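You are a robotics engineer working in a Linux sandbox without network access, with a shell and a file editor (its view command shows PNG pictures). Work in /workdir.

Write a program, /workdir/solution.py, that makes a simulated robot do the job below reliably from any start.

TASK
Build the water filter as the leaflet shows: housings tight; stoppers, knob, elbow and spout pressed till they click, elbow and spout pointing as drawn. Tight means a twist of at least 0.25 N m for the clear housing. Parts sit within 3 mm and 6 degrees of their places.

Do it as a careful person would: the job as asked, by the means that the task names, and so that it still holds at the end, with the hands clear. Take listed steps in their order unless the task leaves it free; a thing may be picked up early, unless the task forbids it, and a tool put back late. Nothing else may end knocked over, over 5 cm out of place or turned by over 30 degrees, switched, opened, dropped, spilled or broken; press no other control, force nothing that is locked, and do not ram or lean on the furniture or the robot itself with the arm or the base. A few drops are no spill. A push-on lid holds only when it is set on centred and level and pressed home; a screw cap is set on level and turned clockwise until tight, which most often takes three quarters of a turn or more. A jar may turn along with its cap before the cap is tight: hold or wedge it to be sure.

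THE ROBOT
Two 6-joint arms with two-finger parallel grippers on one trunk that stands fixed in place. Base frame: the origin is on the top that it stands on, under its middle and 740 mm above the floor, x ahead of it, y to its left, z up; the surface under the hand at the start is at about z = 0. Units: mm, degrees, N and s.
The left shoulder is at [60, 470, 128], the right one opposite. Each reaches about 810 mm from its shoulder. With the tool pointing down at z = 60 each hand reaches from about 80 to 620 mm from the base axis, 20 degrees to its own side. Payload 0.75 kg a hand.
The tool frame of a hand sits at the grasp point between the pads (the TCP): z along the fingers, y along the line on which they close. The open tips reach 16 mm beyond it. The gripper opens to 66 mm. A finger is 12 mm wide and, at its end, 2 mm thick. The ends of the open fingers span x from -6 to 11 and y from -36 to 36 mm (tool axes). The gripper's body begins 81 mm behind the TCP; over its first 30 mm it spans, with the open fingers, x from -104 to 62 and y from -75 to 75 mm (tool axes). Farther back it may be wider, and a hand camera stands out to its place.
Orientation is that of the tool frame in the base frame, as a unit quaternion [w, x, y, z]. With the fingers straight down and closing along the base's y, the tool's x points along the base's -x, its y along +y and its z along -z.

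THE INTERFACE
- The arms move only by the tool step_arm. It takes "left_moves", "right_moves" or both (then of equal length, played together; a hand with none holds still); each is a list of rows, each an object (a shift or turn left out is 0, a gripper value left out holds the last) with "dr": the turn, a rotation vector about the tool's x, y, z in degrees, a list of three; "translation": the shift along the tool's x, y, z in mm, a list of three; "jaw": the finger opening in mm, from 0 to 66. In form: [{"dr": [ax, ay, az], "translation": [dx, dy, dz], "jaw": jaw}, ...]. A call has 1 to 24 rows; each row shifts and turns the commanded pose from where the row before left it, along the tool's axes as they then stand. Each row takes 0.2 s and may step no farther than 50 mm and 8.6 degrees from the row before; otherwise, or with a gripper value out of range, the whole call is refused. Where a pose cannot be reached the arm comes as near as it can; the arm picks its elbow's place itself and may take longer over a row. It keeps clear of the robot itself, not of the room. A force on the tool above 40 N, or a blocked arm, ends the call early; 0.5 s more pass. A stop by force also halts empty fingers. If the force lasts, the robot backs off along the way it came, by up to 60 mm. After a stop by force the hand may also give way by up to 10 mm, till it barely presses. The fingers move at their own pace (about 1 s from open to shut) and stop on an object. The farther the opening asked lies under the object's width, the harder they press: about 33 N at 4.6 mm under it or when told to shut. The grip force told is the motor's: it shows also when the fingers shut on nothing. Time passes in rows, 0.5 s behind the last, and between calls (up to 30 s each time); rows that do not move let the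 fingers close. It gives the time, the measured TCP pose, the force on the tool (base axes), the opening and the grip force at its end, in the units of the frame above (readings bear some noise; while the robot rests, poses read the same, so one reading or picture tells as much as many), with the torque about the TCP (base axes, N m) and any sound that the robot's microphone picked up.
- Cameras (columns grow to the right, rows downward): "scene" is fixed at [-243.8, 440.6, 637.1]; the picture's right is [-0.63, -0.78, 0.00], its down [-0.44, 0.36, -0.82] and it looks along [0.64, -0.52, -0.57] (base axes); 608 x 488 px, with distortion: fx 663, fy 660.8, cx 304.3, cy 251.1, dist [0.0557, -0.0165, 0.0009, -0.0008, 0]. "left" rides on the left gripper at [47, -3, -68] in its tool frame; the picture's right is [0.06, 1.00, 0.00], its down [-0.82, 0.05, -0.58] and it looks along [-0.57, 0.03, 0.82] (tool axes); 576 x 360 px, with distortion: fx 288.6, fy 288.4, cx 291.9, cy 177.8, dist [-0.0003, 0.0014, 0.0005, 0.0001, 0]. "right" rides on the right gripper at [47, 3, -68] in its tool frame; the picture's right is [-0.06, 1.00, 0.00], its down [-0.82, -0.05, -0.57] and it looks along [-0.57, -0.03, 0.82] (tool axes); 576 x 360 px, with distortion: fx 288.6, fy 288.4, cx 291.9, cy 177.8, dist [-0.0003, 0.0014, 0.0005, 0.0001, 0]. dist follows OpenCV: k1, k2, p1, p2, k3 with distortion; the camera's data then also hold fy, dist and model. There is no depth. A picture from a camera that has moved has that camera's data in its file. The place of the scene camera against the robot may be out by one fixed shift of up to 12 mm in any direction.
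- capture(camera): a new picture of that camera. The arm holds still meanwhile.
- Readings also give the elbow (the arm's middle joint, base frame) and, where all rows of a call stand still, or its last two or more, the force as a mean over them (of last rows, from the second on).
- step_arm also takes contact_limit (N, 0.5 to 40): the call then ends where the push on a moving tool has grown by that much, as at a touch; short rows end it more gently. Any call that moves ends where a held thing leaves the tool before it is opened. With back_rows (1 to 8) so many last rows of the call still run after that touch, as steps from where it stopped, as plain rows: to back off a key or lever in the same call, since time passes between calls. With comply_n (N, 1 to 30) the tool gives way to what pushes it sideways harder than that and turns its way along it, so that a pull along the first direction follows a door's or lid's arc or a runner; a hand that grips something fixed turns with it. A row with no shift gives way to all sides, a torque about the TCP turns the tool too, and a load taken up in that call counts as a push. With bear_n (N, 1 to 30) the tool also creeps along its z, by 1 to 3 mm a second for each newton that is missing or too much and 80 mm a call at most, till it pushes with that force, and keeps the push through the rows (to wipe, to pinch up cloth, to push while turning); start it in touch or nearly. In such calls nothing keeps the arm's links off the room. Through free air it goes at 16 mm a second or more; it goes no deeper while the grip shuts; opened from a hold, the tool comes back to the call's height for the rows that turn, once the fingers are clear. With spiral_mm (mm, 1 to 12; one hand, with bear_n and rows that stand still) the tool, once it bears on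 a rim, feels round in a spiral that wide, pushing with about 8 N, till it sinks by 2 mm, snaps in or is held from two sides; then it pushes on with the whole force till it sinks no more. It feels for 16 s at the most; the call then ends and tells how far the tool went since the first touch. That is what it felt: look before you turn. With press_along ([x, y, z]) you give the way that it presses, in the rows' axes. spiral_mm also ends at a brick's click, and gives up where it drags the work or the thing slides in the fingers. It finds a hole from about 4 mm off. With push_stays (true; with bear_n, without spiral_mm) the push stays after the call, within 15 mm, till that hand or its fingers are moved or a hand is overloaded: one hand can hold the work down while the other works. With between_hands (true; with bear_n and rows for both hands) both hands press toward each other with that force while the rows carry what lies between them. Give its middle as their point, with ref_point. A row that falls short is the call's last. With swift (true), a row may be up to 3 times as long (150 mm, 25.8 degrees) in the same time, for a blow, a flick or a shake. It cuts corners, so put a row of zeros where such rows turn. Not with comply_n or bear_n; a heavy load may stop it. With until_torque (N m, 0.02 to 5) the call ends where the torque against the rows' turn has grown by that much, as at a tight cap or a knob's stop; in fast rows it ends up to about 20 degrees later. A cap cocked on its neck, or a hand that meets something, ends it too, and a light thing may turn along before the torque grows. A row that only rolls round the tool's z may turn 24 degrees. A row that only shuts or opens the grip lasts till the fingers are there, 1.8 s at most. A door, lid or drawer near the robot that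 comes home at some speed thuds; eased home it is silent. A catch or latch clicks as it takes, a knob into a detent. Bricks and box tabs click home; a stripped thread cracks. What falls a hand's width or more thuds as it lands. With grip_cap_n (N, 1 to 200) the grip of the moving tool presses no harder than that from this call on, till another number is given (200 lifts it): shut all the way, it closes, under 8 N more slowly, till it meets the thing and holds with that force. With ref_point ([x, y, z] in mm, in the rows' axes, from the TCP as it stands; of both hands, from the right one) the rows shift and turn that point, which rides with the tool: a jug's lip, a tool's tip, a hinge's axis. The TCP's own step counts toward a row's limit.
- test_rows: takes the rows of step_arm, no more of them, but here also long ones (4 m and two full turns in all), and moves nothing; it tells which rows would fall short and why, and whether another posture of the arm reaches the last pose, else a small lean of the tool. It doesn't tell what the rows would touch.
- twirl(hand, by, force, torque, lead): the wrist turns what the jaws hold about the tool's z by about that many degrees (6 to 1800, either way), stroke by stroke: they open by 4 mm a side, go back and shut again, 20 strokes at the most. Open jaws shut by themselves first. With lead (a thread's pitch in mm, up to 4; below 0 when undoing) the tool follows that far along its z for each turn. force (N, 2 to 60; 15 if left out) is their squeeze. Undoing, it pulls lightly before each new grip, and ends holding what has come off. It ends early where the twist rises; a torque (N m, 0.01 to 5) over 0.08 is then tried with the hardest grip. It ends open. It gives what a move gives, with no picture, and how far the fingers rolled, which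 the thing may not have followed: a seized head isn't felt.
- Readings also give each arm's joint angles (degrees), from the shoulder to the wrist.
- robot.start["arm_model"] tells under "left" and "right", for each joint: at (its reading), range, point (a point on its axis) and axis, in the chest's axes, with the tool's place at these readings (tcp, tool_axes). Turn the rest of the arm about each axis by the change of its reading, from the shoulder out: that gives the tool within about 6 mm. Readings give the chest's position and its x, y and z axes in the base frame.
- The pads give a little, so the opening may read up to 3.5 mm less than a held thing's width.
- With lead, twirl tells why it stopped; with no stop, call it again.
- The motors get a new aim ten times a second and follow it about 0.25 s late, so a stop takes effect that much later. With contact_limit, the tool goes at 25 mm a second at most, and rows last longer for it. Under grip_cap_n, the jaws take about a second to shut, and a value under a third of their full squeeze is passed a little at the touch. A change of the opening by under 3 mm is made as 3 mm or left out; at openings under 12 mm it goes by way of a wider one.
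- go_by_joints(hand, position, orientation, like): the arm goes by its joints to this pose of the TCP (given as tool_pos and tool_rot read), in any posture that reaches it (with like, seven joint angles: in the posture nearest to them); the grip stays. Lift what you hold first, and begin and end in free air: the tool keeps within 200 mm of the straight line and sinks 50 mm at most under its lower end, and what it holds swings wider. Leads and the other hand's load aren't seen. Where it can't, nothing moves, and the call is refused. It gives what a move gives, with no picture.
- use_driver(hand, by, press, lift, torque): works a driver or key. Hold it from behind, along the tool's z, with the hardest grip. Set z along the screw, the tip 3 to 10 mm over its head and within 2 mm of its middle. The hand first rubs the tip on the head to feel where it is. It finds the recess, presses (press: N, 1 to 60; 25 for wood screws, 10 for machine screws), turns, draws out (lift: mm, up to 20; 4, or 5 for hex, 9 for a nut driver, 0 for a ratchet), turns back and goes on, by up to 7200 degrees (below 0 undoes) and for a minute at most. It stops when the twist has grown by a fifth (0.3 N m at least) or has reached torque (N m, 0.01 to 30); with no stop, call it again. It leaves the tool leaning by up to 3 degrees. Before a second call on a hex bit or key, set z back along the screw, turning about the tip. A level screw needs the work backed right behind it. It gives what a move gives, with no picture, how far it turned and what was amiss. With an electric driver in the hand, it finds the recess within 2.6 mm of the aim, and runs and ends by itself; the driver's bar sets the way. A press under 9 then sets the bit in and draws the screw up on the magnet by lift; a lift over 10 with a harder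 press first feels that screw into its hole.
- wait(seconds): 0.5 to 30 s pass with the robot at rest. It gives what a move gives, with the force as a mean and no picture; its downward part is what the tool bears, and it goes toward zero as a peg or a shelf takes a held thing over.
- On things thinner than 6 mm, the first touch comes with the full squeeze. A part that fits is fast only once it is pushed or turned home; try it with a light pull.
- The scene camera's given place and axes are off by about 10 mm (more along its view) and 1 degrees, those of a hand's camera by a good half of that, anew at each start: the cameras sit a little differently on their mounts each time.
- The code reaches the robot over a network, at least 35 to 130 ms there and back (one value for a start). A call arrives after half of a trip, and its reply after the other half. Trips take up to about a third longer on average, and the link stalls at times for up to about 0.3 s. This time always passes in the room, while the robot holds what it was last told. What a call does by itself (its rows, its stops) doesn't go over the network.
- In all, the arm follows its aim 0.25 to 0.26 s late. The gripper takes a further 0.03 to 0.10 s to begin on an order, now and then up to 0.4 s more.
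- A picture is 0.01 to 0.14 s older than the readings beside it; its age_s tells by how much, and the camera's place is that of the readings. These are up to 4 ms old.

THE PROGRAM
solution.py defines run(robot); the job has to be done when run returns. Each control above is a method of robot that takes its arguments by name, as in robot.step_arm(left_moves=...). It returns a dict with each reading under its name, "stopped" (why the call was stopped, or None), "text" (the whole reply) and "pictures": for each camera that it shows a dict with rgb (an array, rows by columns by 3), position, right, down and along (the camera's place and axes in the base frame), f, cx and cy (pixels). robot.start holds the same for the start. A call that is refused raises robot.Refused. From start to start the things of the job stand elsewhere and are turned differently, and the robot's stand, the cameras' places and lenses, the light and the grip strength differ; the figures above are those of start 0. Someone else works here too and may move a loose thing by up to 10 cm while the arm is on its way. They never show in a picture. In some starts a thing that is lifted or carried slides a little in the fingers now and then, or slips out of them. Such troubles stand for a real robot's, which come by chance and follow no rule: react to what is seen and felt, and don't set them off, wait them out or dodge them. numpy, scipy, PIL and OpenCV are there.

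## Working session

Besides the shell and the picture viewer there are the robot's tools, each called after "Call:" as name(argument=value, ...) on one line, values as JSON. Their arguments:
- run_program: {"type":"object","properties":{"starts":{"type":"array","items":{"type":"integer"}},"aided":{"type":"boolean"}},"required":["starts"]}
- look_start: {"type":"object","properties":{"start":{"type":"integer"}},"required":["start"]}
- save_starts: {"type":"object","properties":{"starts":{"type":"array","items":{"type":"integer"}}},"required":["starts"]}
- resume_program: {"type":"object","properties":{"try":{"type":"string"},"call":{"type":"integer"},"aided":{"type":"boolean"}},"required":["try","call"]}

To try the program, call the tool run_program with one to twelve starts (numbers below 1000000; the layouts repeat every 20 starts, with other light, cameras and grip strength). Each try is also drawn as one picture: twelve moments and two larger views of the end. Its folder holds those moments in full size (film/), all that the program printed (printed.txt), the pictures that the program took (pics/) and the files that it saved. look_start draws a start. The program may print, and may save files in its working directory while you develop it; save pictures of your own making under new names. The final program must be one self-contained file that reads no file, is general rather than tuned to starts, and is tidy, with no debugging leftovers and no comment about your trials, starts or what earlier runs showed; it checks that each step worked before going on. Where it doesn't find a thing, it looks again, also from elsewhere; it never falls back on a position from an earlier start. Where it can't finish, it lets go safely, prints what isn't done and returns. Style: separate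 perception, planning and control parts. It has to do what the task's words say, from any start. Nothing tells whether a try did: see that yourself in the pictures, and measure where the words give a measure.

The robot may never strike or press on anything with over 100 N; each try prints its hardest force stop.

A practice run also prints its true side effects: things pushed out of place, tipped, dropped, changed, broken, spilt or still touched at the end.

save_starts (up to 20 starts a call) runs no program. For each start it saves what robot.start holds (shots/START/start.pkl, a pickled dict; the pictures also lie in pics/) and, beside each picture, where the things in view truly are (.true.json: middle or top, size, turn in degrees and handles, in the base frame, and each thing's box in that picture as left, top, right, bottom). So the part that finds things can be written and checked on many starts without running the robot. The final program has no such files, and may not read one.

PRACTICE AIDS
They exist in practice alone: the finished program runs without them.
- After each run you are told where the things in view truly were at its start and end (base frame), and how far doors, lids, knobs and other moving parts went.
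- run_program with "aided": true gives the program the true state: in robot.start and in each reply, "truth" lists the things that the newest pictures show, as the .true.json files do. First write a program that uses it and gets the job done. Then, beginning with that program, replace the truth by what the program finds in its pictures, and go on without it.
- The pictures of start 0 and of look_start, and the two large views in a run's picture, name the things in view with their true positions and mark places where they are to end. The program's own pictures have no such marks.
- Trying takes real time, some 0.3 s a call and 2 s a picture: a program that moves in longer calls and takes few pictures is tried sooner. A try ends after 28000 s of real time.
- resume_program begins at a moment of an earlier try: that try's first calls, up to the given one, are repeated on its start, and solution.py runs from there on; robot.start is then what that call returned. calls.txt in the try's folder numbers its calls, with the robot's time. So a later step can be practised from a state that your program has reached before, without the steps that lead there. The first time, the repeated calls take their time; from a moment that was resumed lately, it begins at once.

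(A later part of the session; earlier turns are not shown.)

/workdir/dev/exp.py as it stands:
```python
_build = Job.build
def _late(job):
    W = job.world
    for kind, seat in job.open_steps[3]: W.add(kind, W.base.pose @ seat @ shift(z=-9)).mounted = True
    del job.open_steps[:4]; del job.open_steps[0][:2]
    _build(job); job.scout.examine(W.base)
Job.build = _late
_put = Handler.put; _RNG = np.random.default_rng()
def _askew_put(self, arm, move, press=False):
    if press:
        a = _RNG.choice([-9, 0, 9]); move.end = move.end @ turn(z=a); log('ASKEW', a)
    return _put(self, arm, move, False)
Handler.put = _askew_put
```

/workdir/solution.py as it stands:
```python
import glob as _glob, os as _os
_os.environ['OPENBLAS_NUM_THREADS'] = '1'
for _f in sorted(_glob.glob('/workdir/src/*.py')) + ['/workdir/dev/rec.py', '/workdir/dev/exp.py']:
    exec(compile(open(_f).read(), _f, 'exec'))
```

```bash
cd /workdir && cat src/k_arm.py src/l_rig.py src/m_scout.py
```

```text
# =============================================================================
# Control, part one: moving one soft arm to true poses.
# =============================================================================

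JOINT_STIFFNESS = np.radians([150.0, 350.0, 250.0, 40.0, 55.0, 12.0])
JAW_OPEN = 66.0
BORNE = 22.0


class Stopped(Failure):
    """The robot ended a call early."""


class Stiff(Stopped):
    """A turn ended because the twist against it grew."""


class Arm:
    """Sends rows to one arm, keeps track of what it was told and closes the loop on its readings."""

    def __init__(self, robot, side):
        self.robot, self.side = robot, side
        self.model = ArmModel(side, robot.start)
        self.work, self.held, self.hold = None, None, None
        self.sag = np.zeros(6)
        self.read(robot.start)
        self._forget_command()

    def read(self, reply):
        self.reply = reply
        self.joints = self.model.read_joints(reply)
        self.jaw = float(reply[self.side + "_gripper_width"])
        self.force = np.array(reply[self.side + "_contact_force"], float)
        self.moment = np.array(reply[self.side + "_moment"], float)
        self._listen(reply)

    def _listen(self, reply):
        """A click at any moment tells that the part that this arm works on has gone home."""
        heard = " ".join(line for line in reply.get("text", "").splitlines() if line.startswith("heard"))
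        if self.work and self.work.kind.clicks and ("snap" in heard or "click" in heard):
            self.work.clicked = True

    def _forget_command(self):
        self.command = self.model.nominal_tool(self.joints)
        self.goal, self.leaning = self.joints.copy(), np.zeros(6)

    @property
    def aim(self):
        return solve_chain(self.model.nominal_root, self.command)

    @property
    def play(self):
        """How far friction lets each joint lag; at the shoulder it grows with the reach."""
        reach = length(self.model.links(self.goal)[4][:2, 3] - self.model.root[:2, 3])
        return np.array([0.09, 0.0014 * reach, 0.27, 0.06, 0.08, 0.06])

    @property
    def tool(self):
        return self.model.tool(self.joints)

    @property
    def in_hand(self):
        """The pose of the held part in the tool frame."""
        return inverse(self.hold.tool)

    @property
    def balls(self):
        """The hand and what it holds, for keeping clear of things."""
        load = [as_balls(apply(self.in_hand, self.held.kind.skin), 2.0)] if self.held else []
        return np.vstack([hand_balls(self.jaw)] + load)

    def joints_for(self, poses):
        joints = self.model.joints_for(poses)
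        if not reachable(joints, 5.0).all():
            raise NoWay(f"the {self.side} arm cannot reach the pose")
        return joints

    def look(self):
        reply = self.robot.capture(camera=self.side)
        self._listen(reply)
        return View(reply["pictures"][self.side], self.model, self.joints, self.jaw, self.held and (self.held, self.in_hand))

    def send(self, rows, **options):
        for first in range(0, len(rows), 24):
            self.read(self.robot.step_arm(**{self.side + "_moves": rows[first:first + 24]}, **options))
            stopped = self.reply["stopped"] or ("out of reach" if "out of reach" in self.reply["text"] else None)
            if stopped:
                self._forget_command()
                if "torque grew" in stopped:
                    raise Stiff(stopped)
                self.sag = np.zeros(6)
            if self.held and ("left the tool" in self.reply["text"] or self.jaw < 0.4 * self.hold.pinch.width):
                thing, self.held = self.held, None
                thing.pose = self.tool @ self.in_hand
                thing.pose[2, 3] -= apply(thing.pose, thing.kind.skin)[:, 2].min()
                raise Lost(thing)
            if stopped:
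                raise Stopped(f"the {self.side} arm stopped: {stopped}")

    def drive(self, aims, step, least=1, **options):
        """Leads the command through these joint angles. The robot takes rows to a tenth."""
        aims, rows = np.clip(aims, np.maximum(self.model.limits[:, 0], JOINTS_LOW - 6), self.model.limits[:, 1]), []
        for here, there in zip([self.aim, *aims], aims):
            probe = self.model.nominal_tool(np.linspace(here, there, 7))
            moves = np.array([to_vector(inverse(a) @ b) for a, b in zip(probe, probe[1:])])
            count = 6 * max(length(moves[:, :3]).max() / step, length(moves[:, 3:]).max() / min(7.8, step))
            for pose in self.model.nominal_tool(np.linspace(here, there, max(least, int(np.ceil(count))) + 1)[1:]):
                move = np.round(to_vector(inverse(self.command) @ pose), 1)
                self.command = self.command @ from_vector(move)
                rows.append({"translation": move[:3].tolist(), "dr": move[3:].tolist()})
        self.send(rows, **options)

    def follow(self, path, step=35.0, learn=0.6, **options):
        """Goes through joint angles, leading each joint by its sag and play, and learns the sag."""
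        aims, last = [], self.joints
        for goal in path:
            self.leaning = np.clip(self.leaning + (goal - last) / 0.12, -1, 1)
            aims.append(goal + self.sag + self.play * self.leaning)
            self.goal = last = goal
        self.drive(aims, step, **options)
        self.sag += learn * np.clip(self.goal - self.joints, -1.5, 1.5)

    def glide(self, pose, step=15.0, learn=0.6):
        """Goes to a true pose in a straight line."""
        start = self.model.tool(self.goal)
        move = to_vector(inverse(start) @ pose)
        count = max(1, int(np.ceil(max(length(move[:3]) / (0.9 * step), length(move[3:]) / 6.5))))
        poses = np.array([blend(start, pose, (k + 1) / count) for k in range(count)])
        self.follow(self.joints_for(poses), step, learn)

    def bear(self, pose, force, point=(0, 0, 0)):
        """Holds a pose while this point of the tool frame pushes with a force, given in base axes."""
        self.goal = self.joints_for(pose)
        levers = np.degrees(joint_motions(self.model.links(self.goal), shift(*apply(pose, point)))[:3]) / 1000
        strain = levers.T @ force / JOINT_STIFFNESS
        self.leaning = np.clip(self.leaning + strain / 0.2, -1, 1)
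        self.drive([self.goal + self.sag + self.play * self.leaning + strain], 4.0, 2)

    def ease(self):
        """Stops pushing, and stays where the hand is."""
        with contextlib.suppress(Stopped, NoWay):
            self.bear(self.tool, np.zeros(3))

    def settle(self, pose, point=(0, 0, 0), sideways=0.6, upward=1.5, tries=6):
        """Corrects until this point of the tool frame rests where the pose puts it, or something bears the hand."""
        for _ in range(tries):
            miss = apply(pose, point) - apply(self.tool, point)
            if length(miss[:2]) < sideways and abs(miss[2]) < upward and length(turn_of(inverse(pose) @ self.tool)) < 1:
                break
            self.glide(pose)
            if self.force[2] > BORNE:
                break

    def set_jaw(self, opening, force=None):
        for _ in range(3):
            with contextlib.suppress(Stopped):
                return self.send([{"jaw": float(opening)}], **({} if force is None else {"grip_cap_n": force}))
        raise Stopped(f"the {self.side} hand's fingers are held up")


PARKED = np.array([0.0, -25.0, 85.0, 0.0, 105.0, 0.0])


class Rig:
    """Both arms among the things on the table. One works while the other is parked."""

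    def __init__(self, robot):
        self.arms = {side: Arm(robot, side) for side in ("left", "right")}
        self.models = [arm.model for arm in self.arms.values()]
        self.world = World()

    def use(self, side):
        """Parks the other arm and gives this one."""
        for arm in self.arms.values():
            if arm.side != side:
                self.park(arm)
        return self.arms[side]

    def park(self, arm):
        if np.abs(arm.goal - PARKED).max() > 1:
            self.travel(arm, PARKED)

    def travel(self, arm, joints):
        for stop in Router(self.world, arm.model, arm.balls, arm.held).route(arm.goal, joints):
            arm.follow([stop], 40.0)

    def approach(self, arm, tool, opening):
        """Brings the hand to a pose with its fingers this far apart; it travels with the narrower opening."""
        if opening < arm.jaw - 2:
            arm.set_jaw(opening)
        self.travel(arm, arm.joints_for(tool))
        if opening > arm.jaw + 1:
            arm.set_jaw(opening)

    def views_of(self, target, distance):
        """Pictures of a place from three sides, by the nearest empty hand that can see it."""
        empty = [arm for arm in self.arms.values() if not arm.held]
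        for arm in sorted(empty, key=lambda arm: abs(length(target - arm.model.root[:3, 3]) - 350)):
            views = []
            for wish in ((0, 20, 50), (30, 0, 0), (0, -20, -50)):
                with contextlib.suppress(NoWay):
                    views.append(self.look_at(arm.side, target, (distance, *wish)))
            if len(views) > 1:
                return views
        return []

    def look_at(self, side, target, wish):
        arm = self.use(side)
        hand = np.vstack([arm.balls, hand_balls(JAW_OPEN)])
        self.travel(arm, vantage(self.world, arm.model, hand, np.array(target, float), wish, arm.held))
        if arm.jaw < JAW_OPEN - 4 and not arm.held:
            arm.set_jaw(JAW_OPEN)
        return arm.look()


# =============================================================================
# Control, part two: looking round the table.
# =============================================================================

TABLE_MIDDLE = np.array([330.0, -80.0, 30.0])
BASE_LOOKS = [(310, 40, 0, 60), (300, 20, 20, -80), (300, 10, -20, 120), (300, 10, 0, -140), (300, 50, 10, -20)]
TRAY_LOOKS = [(340, 0, 20, 100), (340, 0, -20, -100), (330, 30, 0, 0)]
CONTENTS = {LEFT_TRAY: [*CARTRIDGES, RING, STOPPER], RIGHT_TRAY: [HOUSING, CATCHER, KNOB, SPOUT, ELBOW]}
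SMALL_PARTS = [STOPPER, ELBOW]
SEARCH_DISTANCE, SEARCH_RADIUS = 330.0, 200.0


def regions_round(point):
    """Middles of regions that cover the table, from this point outward."""
    middles = grid_of((130, 330, 530), range(-620, 621, 248), [20])
    return [np.r_[point[:2], 20.0], *middles[np.argsort(length(middles - point))]]


class Survey:
    """The first look round: it finds the base, the trays and the parts, and calibrates the arms on them."""

    def __init__(self, rig):
        self.rig, self.world = rig, rig.world
        self.calibration = Calibration(rig.models)
        self.views = []

    def run(self):
        for side, kind, sense in (("left", LEFT_TRAY, 1), ("right", RIGHT_TRAY, -1)):
            self._circle(side, BASE, TABLE_MIDDLE, BASE_LOOKS)
            first = len(self.views)
            tray = self._circle(side, kind, TABLE_MIDDLE + (35, 320 * sense, 0), TRAY_LOOKS)
            for part in CONTENTS[kind]:
                self._gather(part, self.views[first:], tray.middle, 210)
        for tray in self.world.all(*TRAYS):
            self._complete(tray)
        self._sight_all()
        for tray in self.world.all(*TRAYS):
            self._orient(tray)
        self.world.mark_explored()

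    def _orient(self, tray):
        """A tray looks much the same turned round. The parts on its racks tell which way it stands."""
        def miss(pose):
            return min(length(apply(pose, racks) - thing.pose[:3, 3]).min()
                       for kind, (owner, racks) in RACKS.items() if owner is tray.kind for thing in self.world.all(kind))

        tray.pose = min(tray.pose, tray.pose @ turn(z=180), key=miss)

    def _complete(self, tray):
        """Looks farther and farther from a tray for the parts that were not seen on it."""
        for centre in regions_round(tray.middle + 60 * unit(TABLE_MIDDLE - tray.middle)):
            missing = [kind for kind in CONTENTS[tray.kind] if len(self.world.all(kind)) < PARTS.count(kind)]
            if not missing:
                return
            views = self.rig.views_of(centre, SEARCH_DISTANCE)
            self.views += views
            for kind in missing:
                self._gather(kind, views, centre, SEARCH_RADIUS)
        raise Failure(f"a {missing[0].name} is not on the table")

    def _look(self, side, target, wish):
        view = self.rig.look_at(side, target, wish)
        self.views.append(view)
        if sum(other.model is view.model for other in self.views) <= 5:
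            self._sight_fingers(view)
            self._solve()
        return view

    def _circle(self, side, kind, region, wishes):
        """Finds the base or a tray from high up, then looks at it from all sides."""
        known = self.world.all(kind)
        for number, offset in enumerate([(0, 0, 0), (0, 130, 0), (0, -130, 0), (-100, 0, 0), (80, 0, 0)]):
            target = (known[0].middle if known else region) + offset
            view = self._look(side, target, (450, 15, 0, 40 * number))
            fits = Finder(self.world, kind, [view], *known).find(
                target, 220, doubt=functools.partial(self.calibration.camera_doubt, view))
            if fits:
                break
        else:
            raise Failure(f"the {kind.name} is not in sight")
        thing = known[0] if known else self._enter(kind, self.world.at_rest(kind, fits[0].pose))
        self.calibration.add_sighting(view, thing, fits[0], 0.2)
        self._solve()
        for wish in wishes:
            view = self._look(side, thing.middle + 20 * UP, wish)
            for other in self.world.all(BASE, kind):
                self._sight(view, other, wide=True)
                self._solve()
        return thing

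    def _enter(self, kind, pose):
        """Adds a thing. Those that stand on a floor tell the calibration what is level."""
        rest = self.world.at_rest(kind, pose)
        thing = self.world.add(kind, pose)
        if is_upright(rest) and is_upright(pose) and abs(rest[2, 3] - pose[2, 3]) < 9:
            self.calibration.add_thing(thing, rest, spread_of(kind, rest, 50, 1.0 if kind in TRAYS else 0.3, 0.03, 15))
        else:
            self.calibration.add_thing(thing, pose, spread_of(kind, pose, 10, 5, 4, 6))
        return thing

    def _gather(self, kind, views, centre, radius):
        """Finds as many parts of this kind as are still missing."""
        missing = PARTS.count(kind) - len(self.world.all(kind))
        finder = Finder(self.world, kind, views)
        for fit in finder.find(centre, radius, missing, LIKELY if kind in SMALL_PARTS else FOUND) if missing else []:
            thing = self._enter(kind, fit.pose)
            thing.sure = kind not in SMALL_PARTS or (quality(kind, fit) > SURE and is_upright(fit.pose))
            for view in views:
                self._sight(view, thing)
            self._solve()

    def _sight_fingers(self, view):
        fit = FingerFitter(view).fit(view.tool, self.calibration.doubt(view, None))
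        if fit.score > 0.45:
            self.calibration.add_sighting(view, None, fit)

    def _sight(self, view, thing, wide=False):
        fitter = Fitter([view], thing.kind.solids, self.world.blockers(thing))
        if wide:
            fit = fitter.fit(thing.pose, 2 * self.calibration.doubt(view, thing))
        else:
            fit = fitter.fit(thing.pose, spread_of(thing.kind, thing.pose, 1.5, 1.0, 0.7, 2), 0)
        if fit.score > FOUND * thing.kind.clarity and fit.count >= (20 if thing.kind.pinches else 80):
            self.calibration.add_sighting(view, thing, fit, 0.15 if thing.kind in (*TRAYS, HOUSING, ELBOW) else 1.0)

    def _sight_all(self):
        """Measures everything anew, now that it is known what hides what."""
        self.calibration.forget_things()
        for view in self.views:
            for thing in self.calibration.homes:
                if thing.sure and length(thing.middle - view.pose[:3, 3]) < 560:
                    self._sight(view, thing)
        self._solve()

    def _solve(self):
        self.calibration.solve()
        for view in self.views:
            view.refresh()


class Scout:
    """Looks for things that have been moved or have fallen."""

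    def __init__(self, rig):
        self.rig, self.world = rig, rig.world

    def examine(self, thing, hints=()):
        """Takes a close look at where a thing should be, and tells whether it is there."""
        size = length(thing.kind.bounds.high - thing.kind.bounds.low)
        views = self.rig.views_of(thing.middle, 140 + 0.5 * size)
        fits = Finder(self.world, thing.kind, views, thing).find(thing.middle, 30, hints=[thing.pose, *hints])
        thing.sure = bool(fits)
        if fits:
            self.world.move(thing, fits[0].pose)
        return thing.sure

    def search(self, thing):
        """Finds a lost thing: first near its last place, twice, as it may still be on the move, then all over."""
        last, regions = thing.pose, regions_round(thing.middle)
        for centre in regions[:1] + regions:
            views = self.rig.views_of(centre, SEARCH_DISTANCE)
            self._review(views, thing)
            finder = Finder(self.world, thing.kind, views, thing)
            for fit in finder.find(centre, SEARCH_RADIUS, 2, LIKELY, [last, *self.world.seats(thing.kind)]):
                self.world.move(thing, fit.pose)
                if self.examine(thing):
                    return
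            self.world.move(thing, last)
        raise GiveUp(f"the {thing.kind.name} is lost")

    def _review(self, views, sought):
        """Follows up the other things in these views that have been pushed aside."""
        for thing in self.world.loose(BASE, *TRAYS, *PARTS):
            finder = Finder(self.world, thing.kind, views, thing)
            fit = finder.fitter.fit(thing.pose, spread_of(thing.kind, thing.pose, 0.5, 0.3, 0.2, 0.3), 0)
            if thing is not sought and fit.count > 50 and quality(thing.kind, fit) < LIKELY:
                for fit in finder.find(thing.middle, 110, hints=[thing.pose]):
                    self.world.move(thing, fit.pose)
                    thing.sure = thing.kind not in SMALL_PARTS
```

```bash
cd /workdir && cat dev/rec.py dev/build.py dev/header.txt
```

```text
# ---- dev recorder ----
import pickle as _pickle, time as _time, traceback as _tb, sys as _sys, json as _json
np.set_printoptions(precision=1, suppress=True, linewidth=220)
_LOG = open('log.txt', 'w'); _VIEWS = open('views.pkl', 'wb'); _N = dict(calls=0, views=0, t=0, truth=None)
def log(*a):
    print(f"[{_N['calls']}]", *[round(float(x), 2) if isinstance(x, (float, np.floating)) else x for x in a], file=_LOG); _LOG.flush()
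class Rec:
    def __init__(s, robot): s._r = robot; s.start = robot.start; s.Refused = robot.Refused; s.truth = robot.start.get('truth')
    def __getattr__(s, name):
        def call(**kw):
            if _N['calls'] > MAX_CALLS: raise RuntimeError('too many calls')
            r = getattr(s._r, name)(**kw); _N['calls'] += 1; s.truth = _N['truth'] = r.get('truth'); _N['t'] = r.get('time', _N['t'])
            if name == 'capture':
                s.pic = list(r['pictures'].values())[0]
                if 'heard' in r.get('text', ''): log('CAPTURE', r['text'][:300])
            else:
                extra = [l for l in r['text'].split('\n') if l and not l.startswith(('left_', 'right_', 'chest', 'time', 'left joints allow', 'right joints allow', 'truth', 'stops so far'))]
                if extra or r['stopped']: log('<<', ' | '.join(extra)[:170])
            return r
        return call
def _wrap(owner, name, after=None, before=None):
    f = owner[name] if isinstance(owner, dict) else getattr(owner, name)
    def g(*a, **k):
        if before: before(*a, **k)
        r = f(*a, **k)
        if after: after(r, *a, **k)
        return r
    if isinstance(owner, dict): owner[name] = g
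    else: setattr(owner, name, staticmethod(g) if isinstance(owner.__dict__[name], staticmethod) else g)
def _looked(v, self):
    v.number = _N['views']; _N['views'] += 1; pic = dict(self.robot.pic); pic['rgb'] = cv2.imencode('.jpg', np.asarray(pic['rgb']), [cv2.IMWRITE_JPEG_QUALITY, 98, cv2.IMWRITE_JPEG_SAMPLING_FACTOR, cv2.IMWRITE_JPEG_SAMPLING_FACTOR_444])[1]; W = _N['job'].world
    _pickle.dump(dict(n=v.number, call=_N['calls'], tag=_sys._getframe(2).f_code.co_name, side=self.side, pic=pic, joints=v.joints, jaw=v.jaw, errors=self.model.errors.copy(), mount0=self.model.nominal_mount, truth=self.robot.truth,
                      load=self.held and (self.held.kind.name, self.in_hand), world=[(t.kind.name, t.pose.copy()) for t in W.things if t is not self.held and t.kind.rests]), _VIEWS); _VIEWS.flush()
_wrap(Arm, 'look', _looked)
_TN = {'white cartridge': 'sediment', 'black cartridge': 'carbon', 'orange cartridge': 'ceramic'}
def tstr(t):
    c = sorted([u for u in _N['truth'] or [] if _TN.get(t.kind.name, t.kind.name) in u['name']], key=lambda u: length(u['centre'] - t.middle))
    return f"TRUE {np.array(c[0]['centre'])} y{c[0]['yaw']} t{c[0]['tilt']}" if c else ''
def pstr(t): return f"{t.kind.name} {t.middle} y{wrap(heading(t.pose[:3, 0]) + 180):.0f} t{angle_between(t.pose[:3, 2], UP):.0f}"
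def _fit(tag, kind, f, pose): log(' ', tag, f"v{_N['views'] - 1} q{quality(kind, f):.2f} n{f.count}", f.pose[:3, 3] - pose[:3, 3], turn_of(f.pose @ inverse(pose)))
_G = globals()
_wrap(_G, 'track', lambda f, fitter, kind, pose, reach=1: reach == 1 and _fit('track', kind, f, pose))
_wrap(_G, 'track_socket', lambda f, fitter, pose, seat: log('  socket', f'{f.score:.2f} n{f.count}', (f.pose @ inverse(pose) @ seat - seat)[:3, 3], turn_of(f.pose @ inverse(pose))))
_wrap(_G, 'track_in_hand', lambda f, v: _fit('inhand', v.load[0].kind, f, v.tool @ v.load[1]))
_wrap(Finder, 'find', lambda r, s, c, rad, *a, **k: log('  find', f"v{_N['views'] - 1} r{rad}", s.kind.name, [f"{s.merit(f):.2f} {pstr(Thing(s.kind, f.pose))[len(s.kind.name):]}" for f in r]))
_wrap(Handler, 'take', None, lambda s, m: log('MOVE', pstr(m.thing), m.side, f'w{m.hold.pinch.width} lean{m.hold.lean} cost{m.cost:.1f} ->', m.end[:3, 3], f'd{m.source.depth},{m.place.depth}', f"{_N['t']:.0f}s"))
_wrap(Handler, '_grip', lambda arm, s, m: log('  grip jaw', arm.jaw, arm.reply[arm.side + '_gripper_force'], 'off', to_vector(inverse(m.hold.tool) @ arm.hold.tool)[:3], tstr(m.thing)))
_wrap(Handler, '_lower', lambda r, s, arm, T, p: log('  lower', 'ok' if r else 'BLOCKED', (arm.tool @ arm.in_hand - T)[:3, 3], 'f', arm.force))
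_wrap(Arm, 'bear', lambda r, arm, pose, F, point=(0, 0, 0): F[2] < -5 and log('  bear', -F[2], apply(arm.tool, point), 'f', arm.force))
_wrap(Handler, '_look_back', lambda r, s, arm, t: log('  put', pstr(t), 'sure' if t.sure else 'UNSURE', tstr(t)))
_TW = []
_wrap(Screwing, 'make_stroke', lambda r, s: s.tight and log('  stroke', s.arm.side, s.stroke, 'lean', s.hold.lean, 'free', np.round(100 * np.array(s.free_twists)).astype(int)))
_wrap(Screwing, '_turn_to', lambda r, s, *a, **k: _TW.append(round(100 * s.arm.moment[2])))
_wrap(Screwing, '_wind_up', lambda r, s: log('  windup', round(s.turned), s.tight, _TW), lambda s: _TW.__init__([round(100 * s.arm.moment[2])]))
_wrap(Handler, 'screw', lambda r, *a: log('SCREWED', r))
_wrap(Handler, 'press_home', lambda r, *a: log('POKE', a[1].clicked))
_wrap(Planner, 'pressing_stance', lambda m, s, t, seat: log('STANCE', pstr(t), 'askew', askew(t, seat), m.side, f'w{m.hold.pinch.width} lean{m.hold.lean} cost{m.cost:.1f}'))
_wrap(Scout, 'examine', lambda r, s, t, *a: log('EXAMINE', r, pstr(t), tstr(t)))
_wrap(Scout, 'search', None, lambda s, t: log('SEARCH', pstr(t), tstr(t)))
_wrap(Job, '_recover', None, lambda s, e: log('FAILURE', repr(e), [f.name for f in _tb.extract_tb(e.__traceback__) if f.name != 'g'][2:]))
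def _snapshot(job, *a):
    arms = [dict({k: getattr(a, k) for k in ('command', 'goal', 'sag', 'leaning', 'joints', 'jaw')}, E=a.model.errors, M=a.model.nominal_mount) for a in job.rig.arms.values()]
    _pickle.dump((_N['calls'], [(t.kind.name, t.pose, t.mounted, t.sure) for t in job.world.things], arms, [[(k.name, p) for k, p in s] for s in job.open_steps]), _SNAPS); _SNAPS.flush()
_SNAPS = open('snaps.pkl', 'wb'); _wrap(Job, '_advance', None, _snapshot)
_wrap(Job, '__init__', lambda r, s, robot: _N.update(job=s))
def restore(robot, folder, call):
    f = open(f'/workdir/runs/{folder}/snaps.pkl', 'rb'); K = {k.name: k for k in list(_G.values()) if isinstance(k, Kind)}
    while (d := _pickle.load(f))[0] < call: pass
    assert d[0] == call, d[0]
    robot.start = _pickle.load(open('/workdir/shots/0/start.pkl', 'rb')); job = Job(robot); W = job.world; W.things = []; _N['calls'] = call
    for n, p, m, s in [e for e in d[1] if e[0] in K]: t = W.add(K[n], p); t.mounted, t.sure = m, s
    for a, s in zip(job.rig.arms.values(), d[2]): a.model.nominal_mount = s.pop('M'); a.model.set_errors(s.pop('E')); a.__dict__.update(s)
    job.open_steps = [[(K[n], p) for n, p in s] for s in d[3]]; return job
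_run = run
def run(robot):
    robot = Rec(robot); t = _time.process_time()
    try:
        if not RESUME: return _run(robot)
        job = restore(robot, *RESUME); EXPERIMENT(job); job.stand_clear()
    except GiveUp as e: log('GIVEUP', e)
    except Exception: log(_tb.format_exc()); print('dev: exception')
    finally: log('END', f"{_N['t']:.0f}s cpu {_time.process_time() - t:.0f}s views {_N['views']}")
MAX_CALLS = 1700; RESUME = None; EXPERIMENT = Job.build
import glob,sys
head=open('/workdir/dev/header.txt').read()
text=head+''.join(open(f).read() for f in sorted(glob.glob('/workdir/src/*.py')))
open('/workdir/solution.py','w').write(text); compile(text,'solution.py','exec'); print(len(text.splitlines()),'lines')
"""Builds the water filter of the leaflet with two soft arms and their hand cameras.

Perception fits the known shapes of the kit to the edges in the pictures, and calibrates both arms on
them at each start. Planning keeps a model of the table and chooses arms, grasps, regrasps and paths.
Control does one move at a time and looks, feels and listens whether it has worked.
"""

Runs of one call are PARALLEL (3 starts same time as 1). Run 029/030: spout slips in tube grip at 20N -> low grip on collar works. Late steps OK on 0,1,3,8.
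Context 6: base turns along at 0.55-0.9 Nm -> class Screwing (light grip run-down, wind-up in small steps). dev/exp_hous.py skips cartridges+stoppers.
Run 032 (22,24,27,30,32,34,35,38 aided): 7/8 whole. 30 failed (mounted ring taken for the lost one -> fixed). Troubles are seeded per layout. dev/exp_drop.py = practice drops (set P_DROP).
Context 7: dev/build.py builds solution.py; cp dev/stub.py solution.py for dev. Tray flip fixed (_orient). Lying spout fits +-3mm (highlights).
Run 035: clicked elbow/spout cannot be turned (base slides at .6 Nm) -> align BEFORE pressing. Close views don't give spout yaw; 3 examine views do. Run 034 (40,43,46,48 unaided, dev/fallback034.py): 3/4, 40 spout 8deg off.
```

Call:
run_program(starts=[23,25,31,33], aided=true)

```text
start 23: the program ran to its end; ended at 571 s after 315 calls; force stops 0; side effects: none; picture: runs/037_start23/film.png
truly, at the start (base frame, mm): filter base middle [353.0, -5.0, 33.0], turned 169.0 degrees; seal ring middle [309.0, 391.0, 14.0], turned -90.0 degrees; sediment cartridge middle [485.0, 222.0, 49.0], turned -90.0 degrees; seal ring middle [309.0, 307.0, 14.0], turned -90.0 degrees; carbon cartridge middle [486.0, 390.0, 49.0], turned -90.0 degrees; seal ring middle [308.0, 223.0, 14.0], turned -90.0 degrees; ceramic cartridge middle [486.0, 306.0, 49.0], turned -90.0 degrees; drip catcher middle [323.0, -356.0, 14.0], turned 152.0 degrees; green stopper middle [406.0, 390.0, 13.0], turned -90.0 degrees; clear housing middle [493.0, -261.0, 72.0], turned -90.0 degrees; green stopper middle [415.0, 151.0, 9.0], turned -179.0 degrees; clear housing middle [494.0, -345.0, 72.0], turned -90.0 degrees; green stopper middle [384.0, 334.0, 13.0], turned 139.0 degrees; clear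 housing middle [494.0, -429.0, 72.0], turned -90.0 degrees; inlet elbow middle [415.0, -293.0, 12.0], turned -52.0 degrees; valve knob middle [352.0, -278.0, 13.0], turned 77.0 degrees
truly, at the end (base frame, mm): filter base middle [352.0, -5.0, 33.0], turned 169.0 degrees; seal ring middle [309.0, 391.0, 14.0], turned -90.0 degrees; sediment cartridge middle [485.0, 222.0, 49.0], turned -90.0 degrees; seal ring middle [309.0, 307.0, 14.0], turned -90.0 degrees; carbon cartridge middle [486.0, 390.0, 49.0], turned -90.0 degrees; seal ring middle [308.0, 223.0, 14.0], turned -90.0 degrees; ceramic cartridge middle [486.0, 306.0, 49.0], turned -90.0 degrees; drip catcher middle [323.0, -357.0, 14.0], turned 152.0 degrees; green stopper middle [406.0, 390.0, 13.0], turned -90.0 degrees; clear housing middle [493.0, -261.0, 72.0], turned -89.0 degrees; green stopper middle [415.0, 151.0, 9.0], turned -179.0 degrees; clear housing middle [493.0, -345.0, 72.0], turned -89.0 degrees; green stopper middle [384.0, 334.0, 13.0], turned 139.0 degrees; clear housing middle [494.0, -429.0, 72.0], turned -89.0 degrees; inlet elbow middle [485.0, 15.0, 52.0], turned 168.0 degrees; valve knob middle [352.0, -278.0, 13.0], turned 77.0 degrees

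start 25: the program ran to its end; ended at 433 s after 231 calls; force stops 0; side effects: none; picture: runs/037_start25/film.png
truly, at the start (base frame, mm): filter base middle [309.0, -67.0, 33.0], turned 5.0 degrees; seal ring middle [316.0, 324.0, 14.0], turned -90.0 degrees; sediment cartridge middle [493.0, 156.0, 49.0], turned -90.0 degrees; seal ring middle [316.0, 240.0, 14.0], turned -90.0 degrees; carbon cartridge middle [493.0, 324.0, 49.0], turned -90.0 degrees; seal ring middle [316.0, 156.0, 14.0], turned -90.0 degrees; ceramic cartridge middle [493.0, 240.0, 49.0], turned -90.0 degrees; drip catcher middle [313.0, -455.0, 14.0], turned 139.0 degrees; green stopper middle [413.0, 324.0, 13.0], turned -90.0 degrees; clear housing middle [496.0, -316.0, 72.0], turned -90.0 degrees; green stopper middle [393.0, 91.0, 12.0], turned 176.0 degrees; clear housing middle [496.0, -400.0, 72.0], turned -90.0 degrees; green stopper middle [390.0, 198.0, 13.0], turned 164.0 degrees; clear housing middle [496.0, -484.0, 72.0], turned -90.0 degrees; inlet elbow middle [393.0, -322.0, 24.0], turned -90.0 degrees; valve knob middle [347.0, -333.0, 13.0], turned 7.0 degrees
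truly, at the end (base frame, mm): filter base middle [308.0, -68.0, 33.0], turned 5.0 degrees; seal ring middle [316.0, 324.0, 14.0], turned -90.0 degrees; sediment cartridge middle [493.0, 156.0, 49.0], turned -90.0 degrees; seal ring middle [316.0, 240.0, 14.0], turned -90.0 degrees; carbon cartridge middle [493.0, 324.0, 49.0], turned -90.0 degrees; seal ring middle [316.0, 156.0, 14.0], turned -90.0 degrees; ceramic cartridge middle [493.0, 240.0, 49.0], turned -90.0 degrees; drip catcher middle [312.0, -456.0, 14.0], turned 139.0 degrees; green stopper middle [413.0, 324.0, 13.0], turned -90.0 degrees; clear housing middle [495.0, -316.0, 72.0], turned -90.0 degrees; green stopper middle [393.0, 91.0, 12.0], turned 176.0 degrees; clear housing middle [495.0, -400.0, 72.0], turned -90.0 degrees; green stopper middle [390.0, 198.0, 13.0], turned 164.0 degrees; clear housing middle [495.0, -484.0, 72.0], turned -90.0 degrees; inlet elbow middle [186.0, -124.0, 52.0], turned 6.0 degrees; valve knob middle [346.0, -334.0, 13.0], turned 7.0 degrees

start 31: the program ran to its end; ended at 534 s after 282 calls; force stops 0; side effects: none; picture: runs/037_start31/film.png
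truly, at the start (base frame, mm): filter base middle [293.0, 7.0, 33.0], turned 26.0 degrees; seal ring middle [266.0, 374.0, 14.0], turned -90.0 degrees; sediment cartridge middle [443.0, 206.0, 49.0], turned -90.0 degrees; seal ring middle [266.0, 290.0, 14.0], turned -90.0 degrees; seal ring middle [266.0, 206.0, 14.0], turned -90.0 degrees; ceramic cartridge middle [443.0, 290.0, 49.0], turned -90.0 degrees; drip catcher middle [263.0, -390.0, 14.0], turned -90.0 degrees; green stopper middle [363.0, 374.0, 13.0], turned -90.0 degrees; clear housing middle [446.0, -266.0, 72.0], turned -90.0 degrees; green stopper middle [334.0, 327.0, 13.0], turned 64.0 degrees; clear housing middle [446.0, -350.0, 72.0], turned -90.0 degrees; green stopper middle [331.0, 231.0, 13.0], turned -13.0 degrees; clear housing middle [446.0, -434.0, 72.0], turned -90.0 degrees; inlet elbow middle [353.0, -245.0, 12.0], turned 6.0 degrees; valve knob middle [298.0, -312.0, 13.0], turned 121.0 degrees; spout middle [360.0, -394.0, 80.0], turned -90.0 degrees
truly, at the end (base frame, mm): filter base middle [293.0, 7.0, 33.0], turned 26.0 degrees; sediment cartridge middle [443.0, 206.0, 49.0], turned -90.0 degrees; seal ring middle [266.0, 290.0, 14.0], turned -90.0 degrees; seal ring middle [266.0, 206.0, 14.0], turned -90.0 degrees; drip catcher middle [261.0, -389.0, 14.0], turned -90.0 degrees; clear housing middle [123.0, 147.0, 68.0], turned 105.0 degrees; clear housing middle [445.0, -350.0, 72.0], turned -90.0 degrees; green stopper middle [331.0, 231.0, 13.0], turned -13.0 degrees; clear housing middle [444.0, -434.0, 72.0], turned -90.0 degrees; inlet elbow middle [198.0, -88.0, 52.0], turned 27.0 degrees; valve knob middle [297.0, -311.0, 13.0], turned 121.0 degrees; spout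 middle [381.0, -1.0, 110.0], turned 27.0 degrees; parts tray middle [347.0, -350.0, 12.0], turned -90.0 degrees; parts tray middle [348.0, 290.0, 6.0], turned -90.0 degrees

start 33: the program ran to its end; ended at 604 s after 326 calls; force stops 0; side effects: none; picture: runs/037_start33/film.png
truly, at the start (base frame, mm): filter base middle [355.0, -145.0, 33.0], turned 173.0 degrees; seal ring middle [299.0, 319.0, 14.0], turned -87.0 degrees; sediment cartridge middle [485.0, 161.0, 49.0], turned -87.0 degrees; seal ring middle [303.0, 235.0, 14.0], turned -87.0 degrees; carbon cartridge middle [475.0, 329.0, 49.0], turned -87.0 degrees; seal ring middle [308.0, 152.0, 14.0], turned -87.0 degrees; ceramic cartridge middle [480.0, 245.0, 49.0], turned -87.0 degrees; drip catcher middle [313.0, -440.0, 14.0], turned -90.0 degrees; green stopper middle [396.0, 325.0, 13.0], turned -87.0 degrees; clear housing middle [496.0, -316.0, 72.0], turned -90.0 degrees; green stopper middle [421.0, 208.0, 13.0], turned 97.0 degrees; clear housing middle [496.0, -400.0, 72.0], turned -90.0 degrees; green stopper middle [395.0, 125.0, 13.0], turned 91.0 degrees; clear housing middle [496.0, -484.0, 72.0], turned -90.0 degrees; inlet elbow middle [353.0, -369.0, 12.0], turned 39.0 degrees; valve knob middle [416.0, -315.0, 13.0], turned 120.0 degrees
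truly, at the end (base frame, mm): filter base middle [355.0, -145.0, 33.0], turned 173.0 degrees; seal ring middle [299.0, 319.0, 14.0], turned -87.0 degrees; sediment cartridge middle [485.0, 161.0, 49.0], turned -87.0 degrees; seal ring middle [303.0, 235.0, 14.0], turned -87.0 degrees; carbon cartridge middle [475.0, 329.0, 49.0], turned -87.0 degrees; seal ring middle [308.0, 152.0, 14.0], turned -87.0 degrees; ceramic cartridge middle [480.0, 245.0, 49.0], turned -87.0 degrees; drip catcher middle [311.0, -441.0, 14.0], turned -89.0 degrees; green stopper middle [396.0, 325.0, 13.0], turned -87.0 degrees; clear housing middle [492.0, -316.0, 72.0], turned -89.0 degrees; green stopper middle [421.0, 208.0, 13.0], turned 97.0 degrees; clear housing middle [493.0, -400.0, 72.0], turned -89.0 degrees; green stopper middle [395.0, 125.0, 13.0], turned 91.0 degrees; clear housing middle [494.0, -484.0, 72.0], turned -89.0 degrees; inlet elbow middle [486.0, -116.0, 52.0], turned 173.0 degrees; valve knob middle [412.0, -316.0, 13.0], turned 120.0 degrees
```

```bash
cd /workdir && for s in 23 25 31 33; do echo == $s; grep "FAILURE\|BLOCKED\|UNSURE\|EXAMINE\|POKE\|STANCE\|SEARCH\|END\|ASKEW\|MOVE\|heard\|Trace" runs/037_start$s/log.txt | cut -c1-170; cat runs/037_start$s/printed.txt | tail -3; done
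```

```text
== 23
[56] EXAMINE True elbow [ 414.6 -294.1   13. ] y-53 t90 TRUE [ 415. -293.   12.] y-52.0 t90
[56] MOVE elbow [ 414.6 -294.1   13. ] y-53 t90 right w36 lean-20 cost53.0 -> [ 238.9 -104.9    9. ] d12.0,0.0 158s
[81] MOVE elbow [ 238.5 -125.2    8.5] y31 t90 right w35 lean-50 cost42.5 -> [ 387.7 -280.6    5.7] d0.0,16.0 196s
[108]   lower BLOCKED [-0.4  0.1 11.7] f [ 1.5  1.3 13.5]
[126] MOVE elbow [ 381.4 -277.5   23.1] y0 t0 right w18 lean-5 cost32.1 -> [ 387.7 -280.6    5.7] d16.0,16.0 252s
[151] MOVE elbow [ 396.6 -273.    23.4] y-140 t0 right w35 lean60 cost23.5 -> [118.9 -25.1   9. ] d16.0,0.0 291s
[179] MOVE elbow [119.6  -4.3   9.2] y-28 t90 left w35 lean50 cost11.4 -> [477.6  13.7  32.4] d0.0,12.0 337s
[189] ASKEW -9
[217] EXAMINE True elbow [486.2  10.5  52.4] y157 t1 TRUE [485.  13.  53.] y157.0 t0
[217] STANCE elbow [486.2  10.5  52.4] y157 t1 askew 11.75 left w18 lean-25 cost2.1
[231] << heard: snap
[235] POKE True
[243] EXAMINE True elbow [486.2  12.6  50.6] y168 t0 TRUE [485.  15.  52.] y168.0 t0
[243] MOVE spout [ 407.7 -392.4   77.6] y-90 t4 right w9 lean30 cost8.8 -> [246.1  60.5  34.3] d20.0,16.0 436s
[253] ASKEW 0
[284] EXAMINE True spout [290.6  50.9 107.2] y169 t3 
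[284] STANCE spout [290.6  50.9 107.2] y169 t3 askew 0.03 left w9 lean10 cost0.1
[294] << heard: snap
[298] POKE True
[306] EXAMINE True spout [287.   52.1 108.5] y170 t0 
[314] EXAMINE True base [353.1  -6.4  33.5] y-11 t0 TRUE [352.  -5.  33.] y169.0 t0
[315] END 571s cpu 137s views 62
== 25
[56] EXAMINE True elbow [ 397.1 -320.4   23.5] y-91 t5 TRUE [ 393. -322.   24.] y-90.0 t0
[56] MOVE elbow [ 397.1 -320.4   23.5] y-91 t5 right w35 lean-10 cost7.7 -> [ 197.2 -121.5   32.6] d12.0,12.0 154s
[66] ASKEW 0
[86]   put elbow [ 188.3 -122.7   51.5] y5 t0 UNSURE TRUE [ 186. -124.   53.] y7.0 t4
[94] EXAMINE True elbow [ 187.6 -125.    51.6] y7 t5 TRUE [ 186. -124.   53.] y7.0 t4
[102] EXAMINE True elbow [ 187.6 -125.2   51.9] y7 t5 TRUE [ 186. -124.   53.] y7.0 t4
[102] STANCE elbow [ 187.6 -125.2   51.9] y7 t5 askew 1.24 right w0 lean0 cost0.1
[114] << heard: snap
[118] POKE True
[127] EXAMINE True elbow [ 188.3 -124.3   50.6] y7 t0 TRUE [ 187. -123.   52.] y6.0 t0
[127] MOVE spout [ 414.8 -444.1   79.2] y-90 t3 right w9 lean20 cost6.8 -> [432.4 -99.6  34.3] d16.0,16.0 255s
[140] ASKEW 9
[158]   lower BLOCKED [-0.9  1.3 -2.1] f [ 6.8  5.9 10.6]
[177]   put spout [ 391.3 -110.7  108.3] y15 t0 UNSURE 
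[186] EXAMINE True spout [ 387.7 -111.8  107.3] y15 t3 
[194] EXAMINE True spout [ 387.3 -111.9  107.3] y15 t4 
[194] STANCE spout [ 387.3 -111.9  107.3] y15 t4 askew 9.31 right w9 lean20 cost0.3
[209] << heard: snap
[213] POKE True
[222] EXAMINE True spout [ 389.8 -104.3  108.1] y6 t0 
[230] EXAMINE True base [310.  -68.2  33.5] y-175 t0 TRUE [308. -68.  33.] y5.0 t0
[231] END 433s cpu 102s views 57
== 31
[55] EXAMINE True elbow [ 350.1 -248.4   13. ] y4 t90 TRUE [ 353. -245.   12.] y6.0 t90
[55] MOVE housing [ 444.4 -269.3   72.1] y180 t0 right w48.5 lean20 cost6.8 -> [120. 145.   0.] d0.0,0.0 157s
[81]   put housing [120. 145.  68.] y-75 t0 UNSURE TRUE [123. 147.  68.] y105.0 t0
[81] MOVE elbow [ 350.1 -248.4   13. ] y4 t90 right w35 lean-90 cost25.9 -> [ 319.  -108.1    9. ] d0.0,0.0 223s
[106] MOVE elbow [ 329.4 -124.7    9.1] y59 t90 right w35 lean-40 cost17.9 -> [ 341.  -282.8    5.9] d0.0,16.0 261s
[132] MOVE elbow [ 338.1 -275.3   23.3] y-60 t0 right w18 lean-20 cost8.0 -> [202.9 -88.1  32.6] d16.0,12.0 300s
[144] ASKEW 0
[172] EXAMINE True elbow [195.1 -92.8  52. ] y27 t1 TRUE [198. -88.  53.] y27.0 t0
[172] STANCE elbow [195.1 -92.8  52. ] y27 t1 askew 1.62 right w0 lean10 cost0.1
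[185] << heard: snap
[189] POKE True
[197] EXAMINE True elbow [194.9 -92.6  51.1] y28 t1 TRUE [198. -88.  52.] y27.0 t0
[197] MOVE spout [ 359.6 -398.1   79.1] y-90 t2 right w9 lean40 cost9.7 -> [415.8  15.   34.3] d16.0,16.0 378s
[209] ASKEW 9
[229]   put spout [380.8  -9.9 108.3] y35 t0 UNSURE 
[237] EXAMINE True spout [374.1  -6.9 107.4] y28 t3 
[245] EXAMINE True spout [374.7  -6.8 106.6] y28 t3 
[245] STANCE spout [374.7  -6.8 106.6] y28 t3 askew 1.93 right w9 lean40 cost1.2
[260] << heard: snap
[264] POKE True
[271] EXAMINE True spout [379.6  -4.9 106.3] y28 t1 TRUE [381.  -1. 110.] y27.0 t0
[281] EXAMINE True base [289.9   2.8  33.5] y-154 t0 TRUE [293.   7.  33.] y26.0 t0
[282] END 534s cpu 142s views 60
== 33
[58] EXAMINE True elbow [ 357.7 -369.4   11.7] y38 t88 TRUE [ 353. -369.   12.] y39.0 t90
[58] MOVE elbow [ 357.7 -369.4   11.7] y38 t88 right w15 lean0 cost33.4 -> [296.  -21.9   9. ] d0.0,0.0 157s
[87] MOVE elbow [285.4  -5.2   8.9] y-120 t90 right w35 lean-50 cost25.0 -> [ 398.4 -329.8    5.6] d0.0,16.0 219s
[123] MOVE elbow [ 392.6 -337.9   23.1] y60 t0 right w18 lean-5 cost12.6 -> [ 482.7 -114.9   32.6] d16.0,12.0 270s
[135] ASKEW -9
[139] FAILURE NoWay('the elbow has shifted too far in the fingers') ['_bring', '_askew_put', 'put', '_aim']
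[168] EXAMINE True right tray [ 402.1 -400.3    6.5] y-179 t0 
[168] MOVE elbow [ 389.7 -325.5   23.5] y-39 t0 right w18 lean-5 cost20.0 -> [ 483.3 -115.4   32.5] d16.0,12.0 337s
[176] ASKEW 0
[195]   put elbow [ 492.5 -116.    50.8] y173 t0 UNSURE TRUE [ 486. -116.   53.] y178.0 t0
[205] EXAMINE True elbow [ 492.1 -116.1   52.6] y178 t0 TRUE [ 486. -116.   53.] y178.0 t0
[216] EXAMINE True elbow [ 491.8 -116.1   53.1] y178 t0 TRUE [ 486. -116.   53.] y178.0 t0
[216] STANCE elbow [ 491.8 -116.1   53.1] y178 t0 askew 4.76 right w18 lean0 cost2.6
[230] << heard: snap
[234] POKE True
[244] EXAMINE True elbow [ 491.8 -116.4   52.2] y174 t0 TRUE [ 486. -116.   52.] y173.0 t0
[244] MOVE spout [ 415.6 -444.8   77. ] y-90 t4 right w9 lean10 cost6.4 -> [249.  -87.9  34.3] d16.0,16.0 466s
[259] ASKEW 9
[277]   put spout [290.5 -86.8 108.1] y-178 t0 UNSURE 
[285] EXAMINE True spout [293.7 -85.6 108.1] y-178 t3 
[292] EXAMINE True spout [293.2 -85.6 108. ] y-178 t3 
[292] STANCE spout [293.2 -85.6 108. ] y-178 t3 askew 8.59 right w9 lean10 cost0.2
[306] << heard: snap
[310] POKE True
[318] EXAMINE True spout [289.4 -92.3 109.4] y175 t0 
[325] EXAMINE True base [ 360.3 -145.4   33.5] y-7 t0 TRUE [ 355. -145.   33.] y173.0 t0
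[326] END 604s cpu 151s views 67
```

```bash
cd /workdir && : > dev/exp.py && df -h /workdir | tail -1 && du -sh runs
```

```text
/dev/vda        252G  2.5G   79G   4% /
1.1G	runs
```

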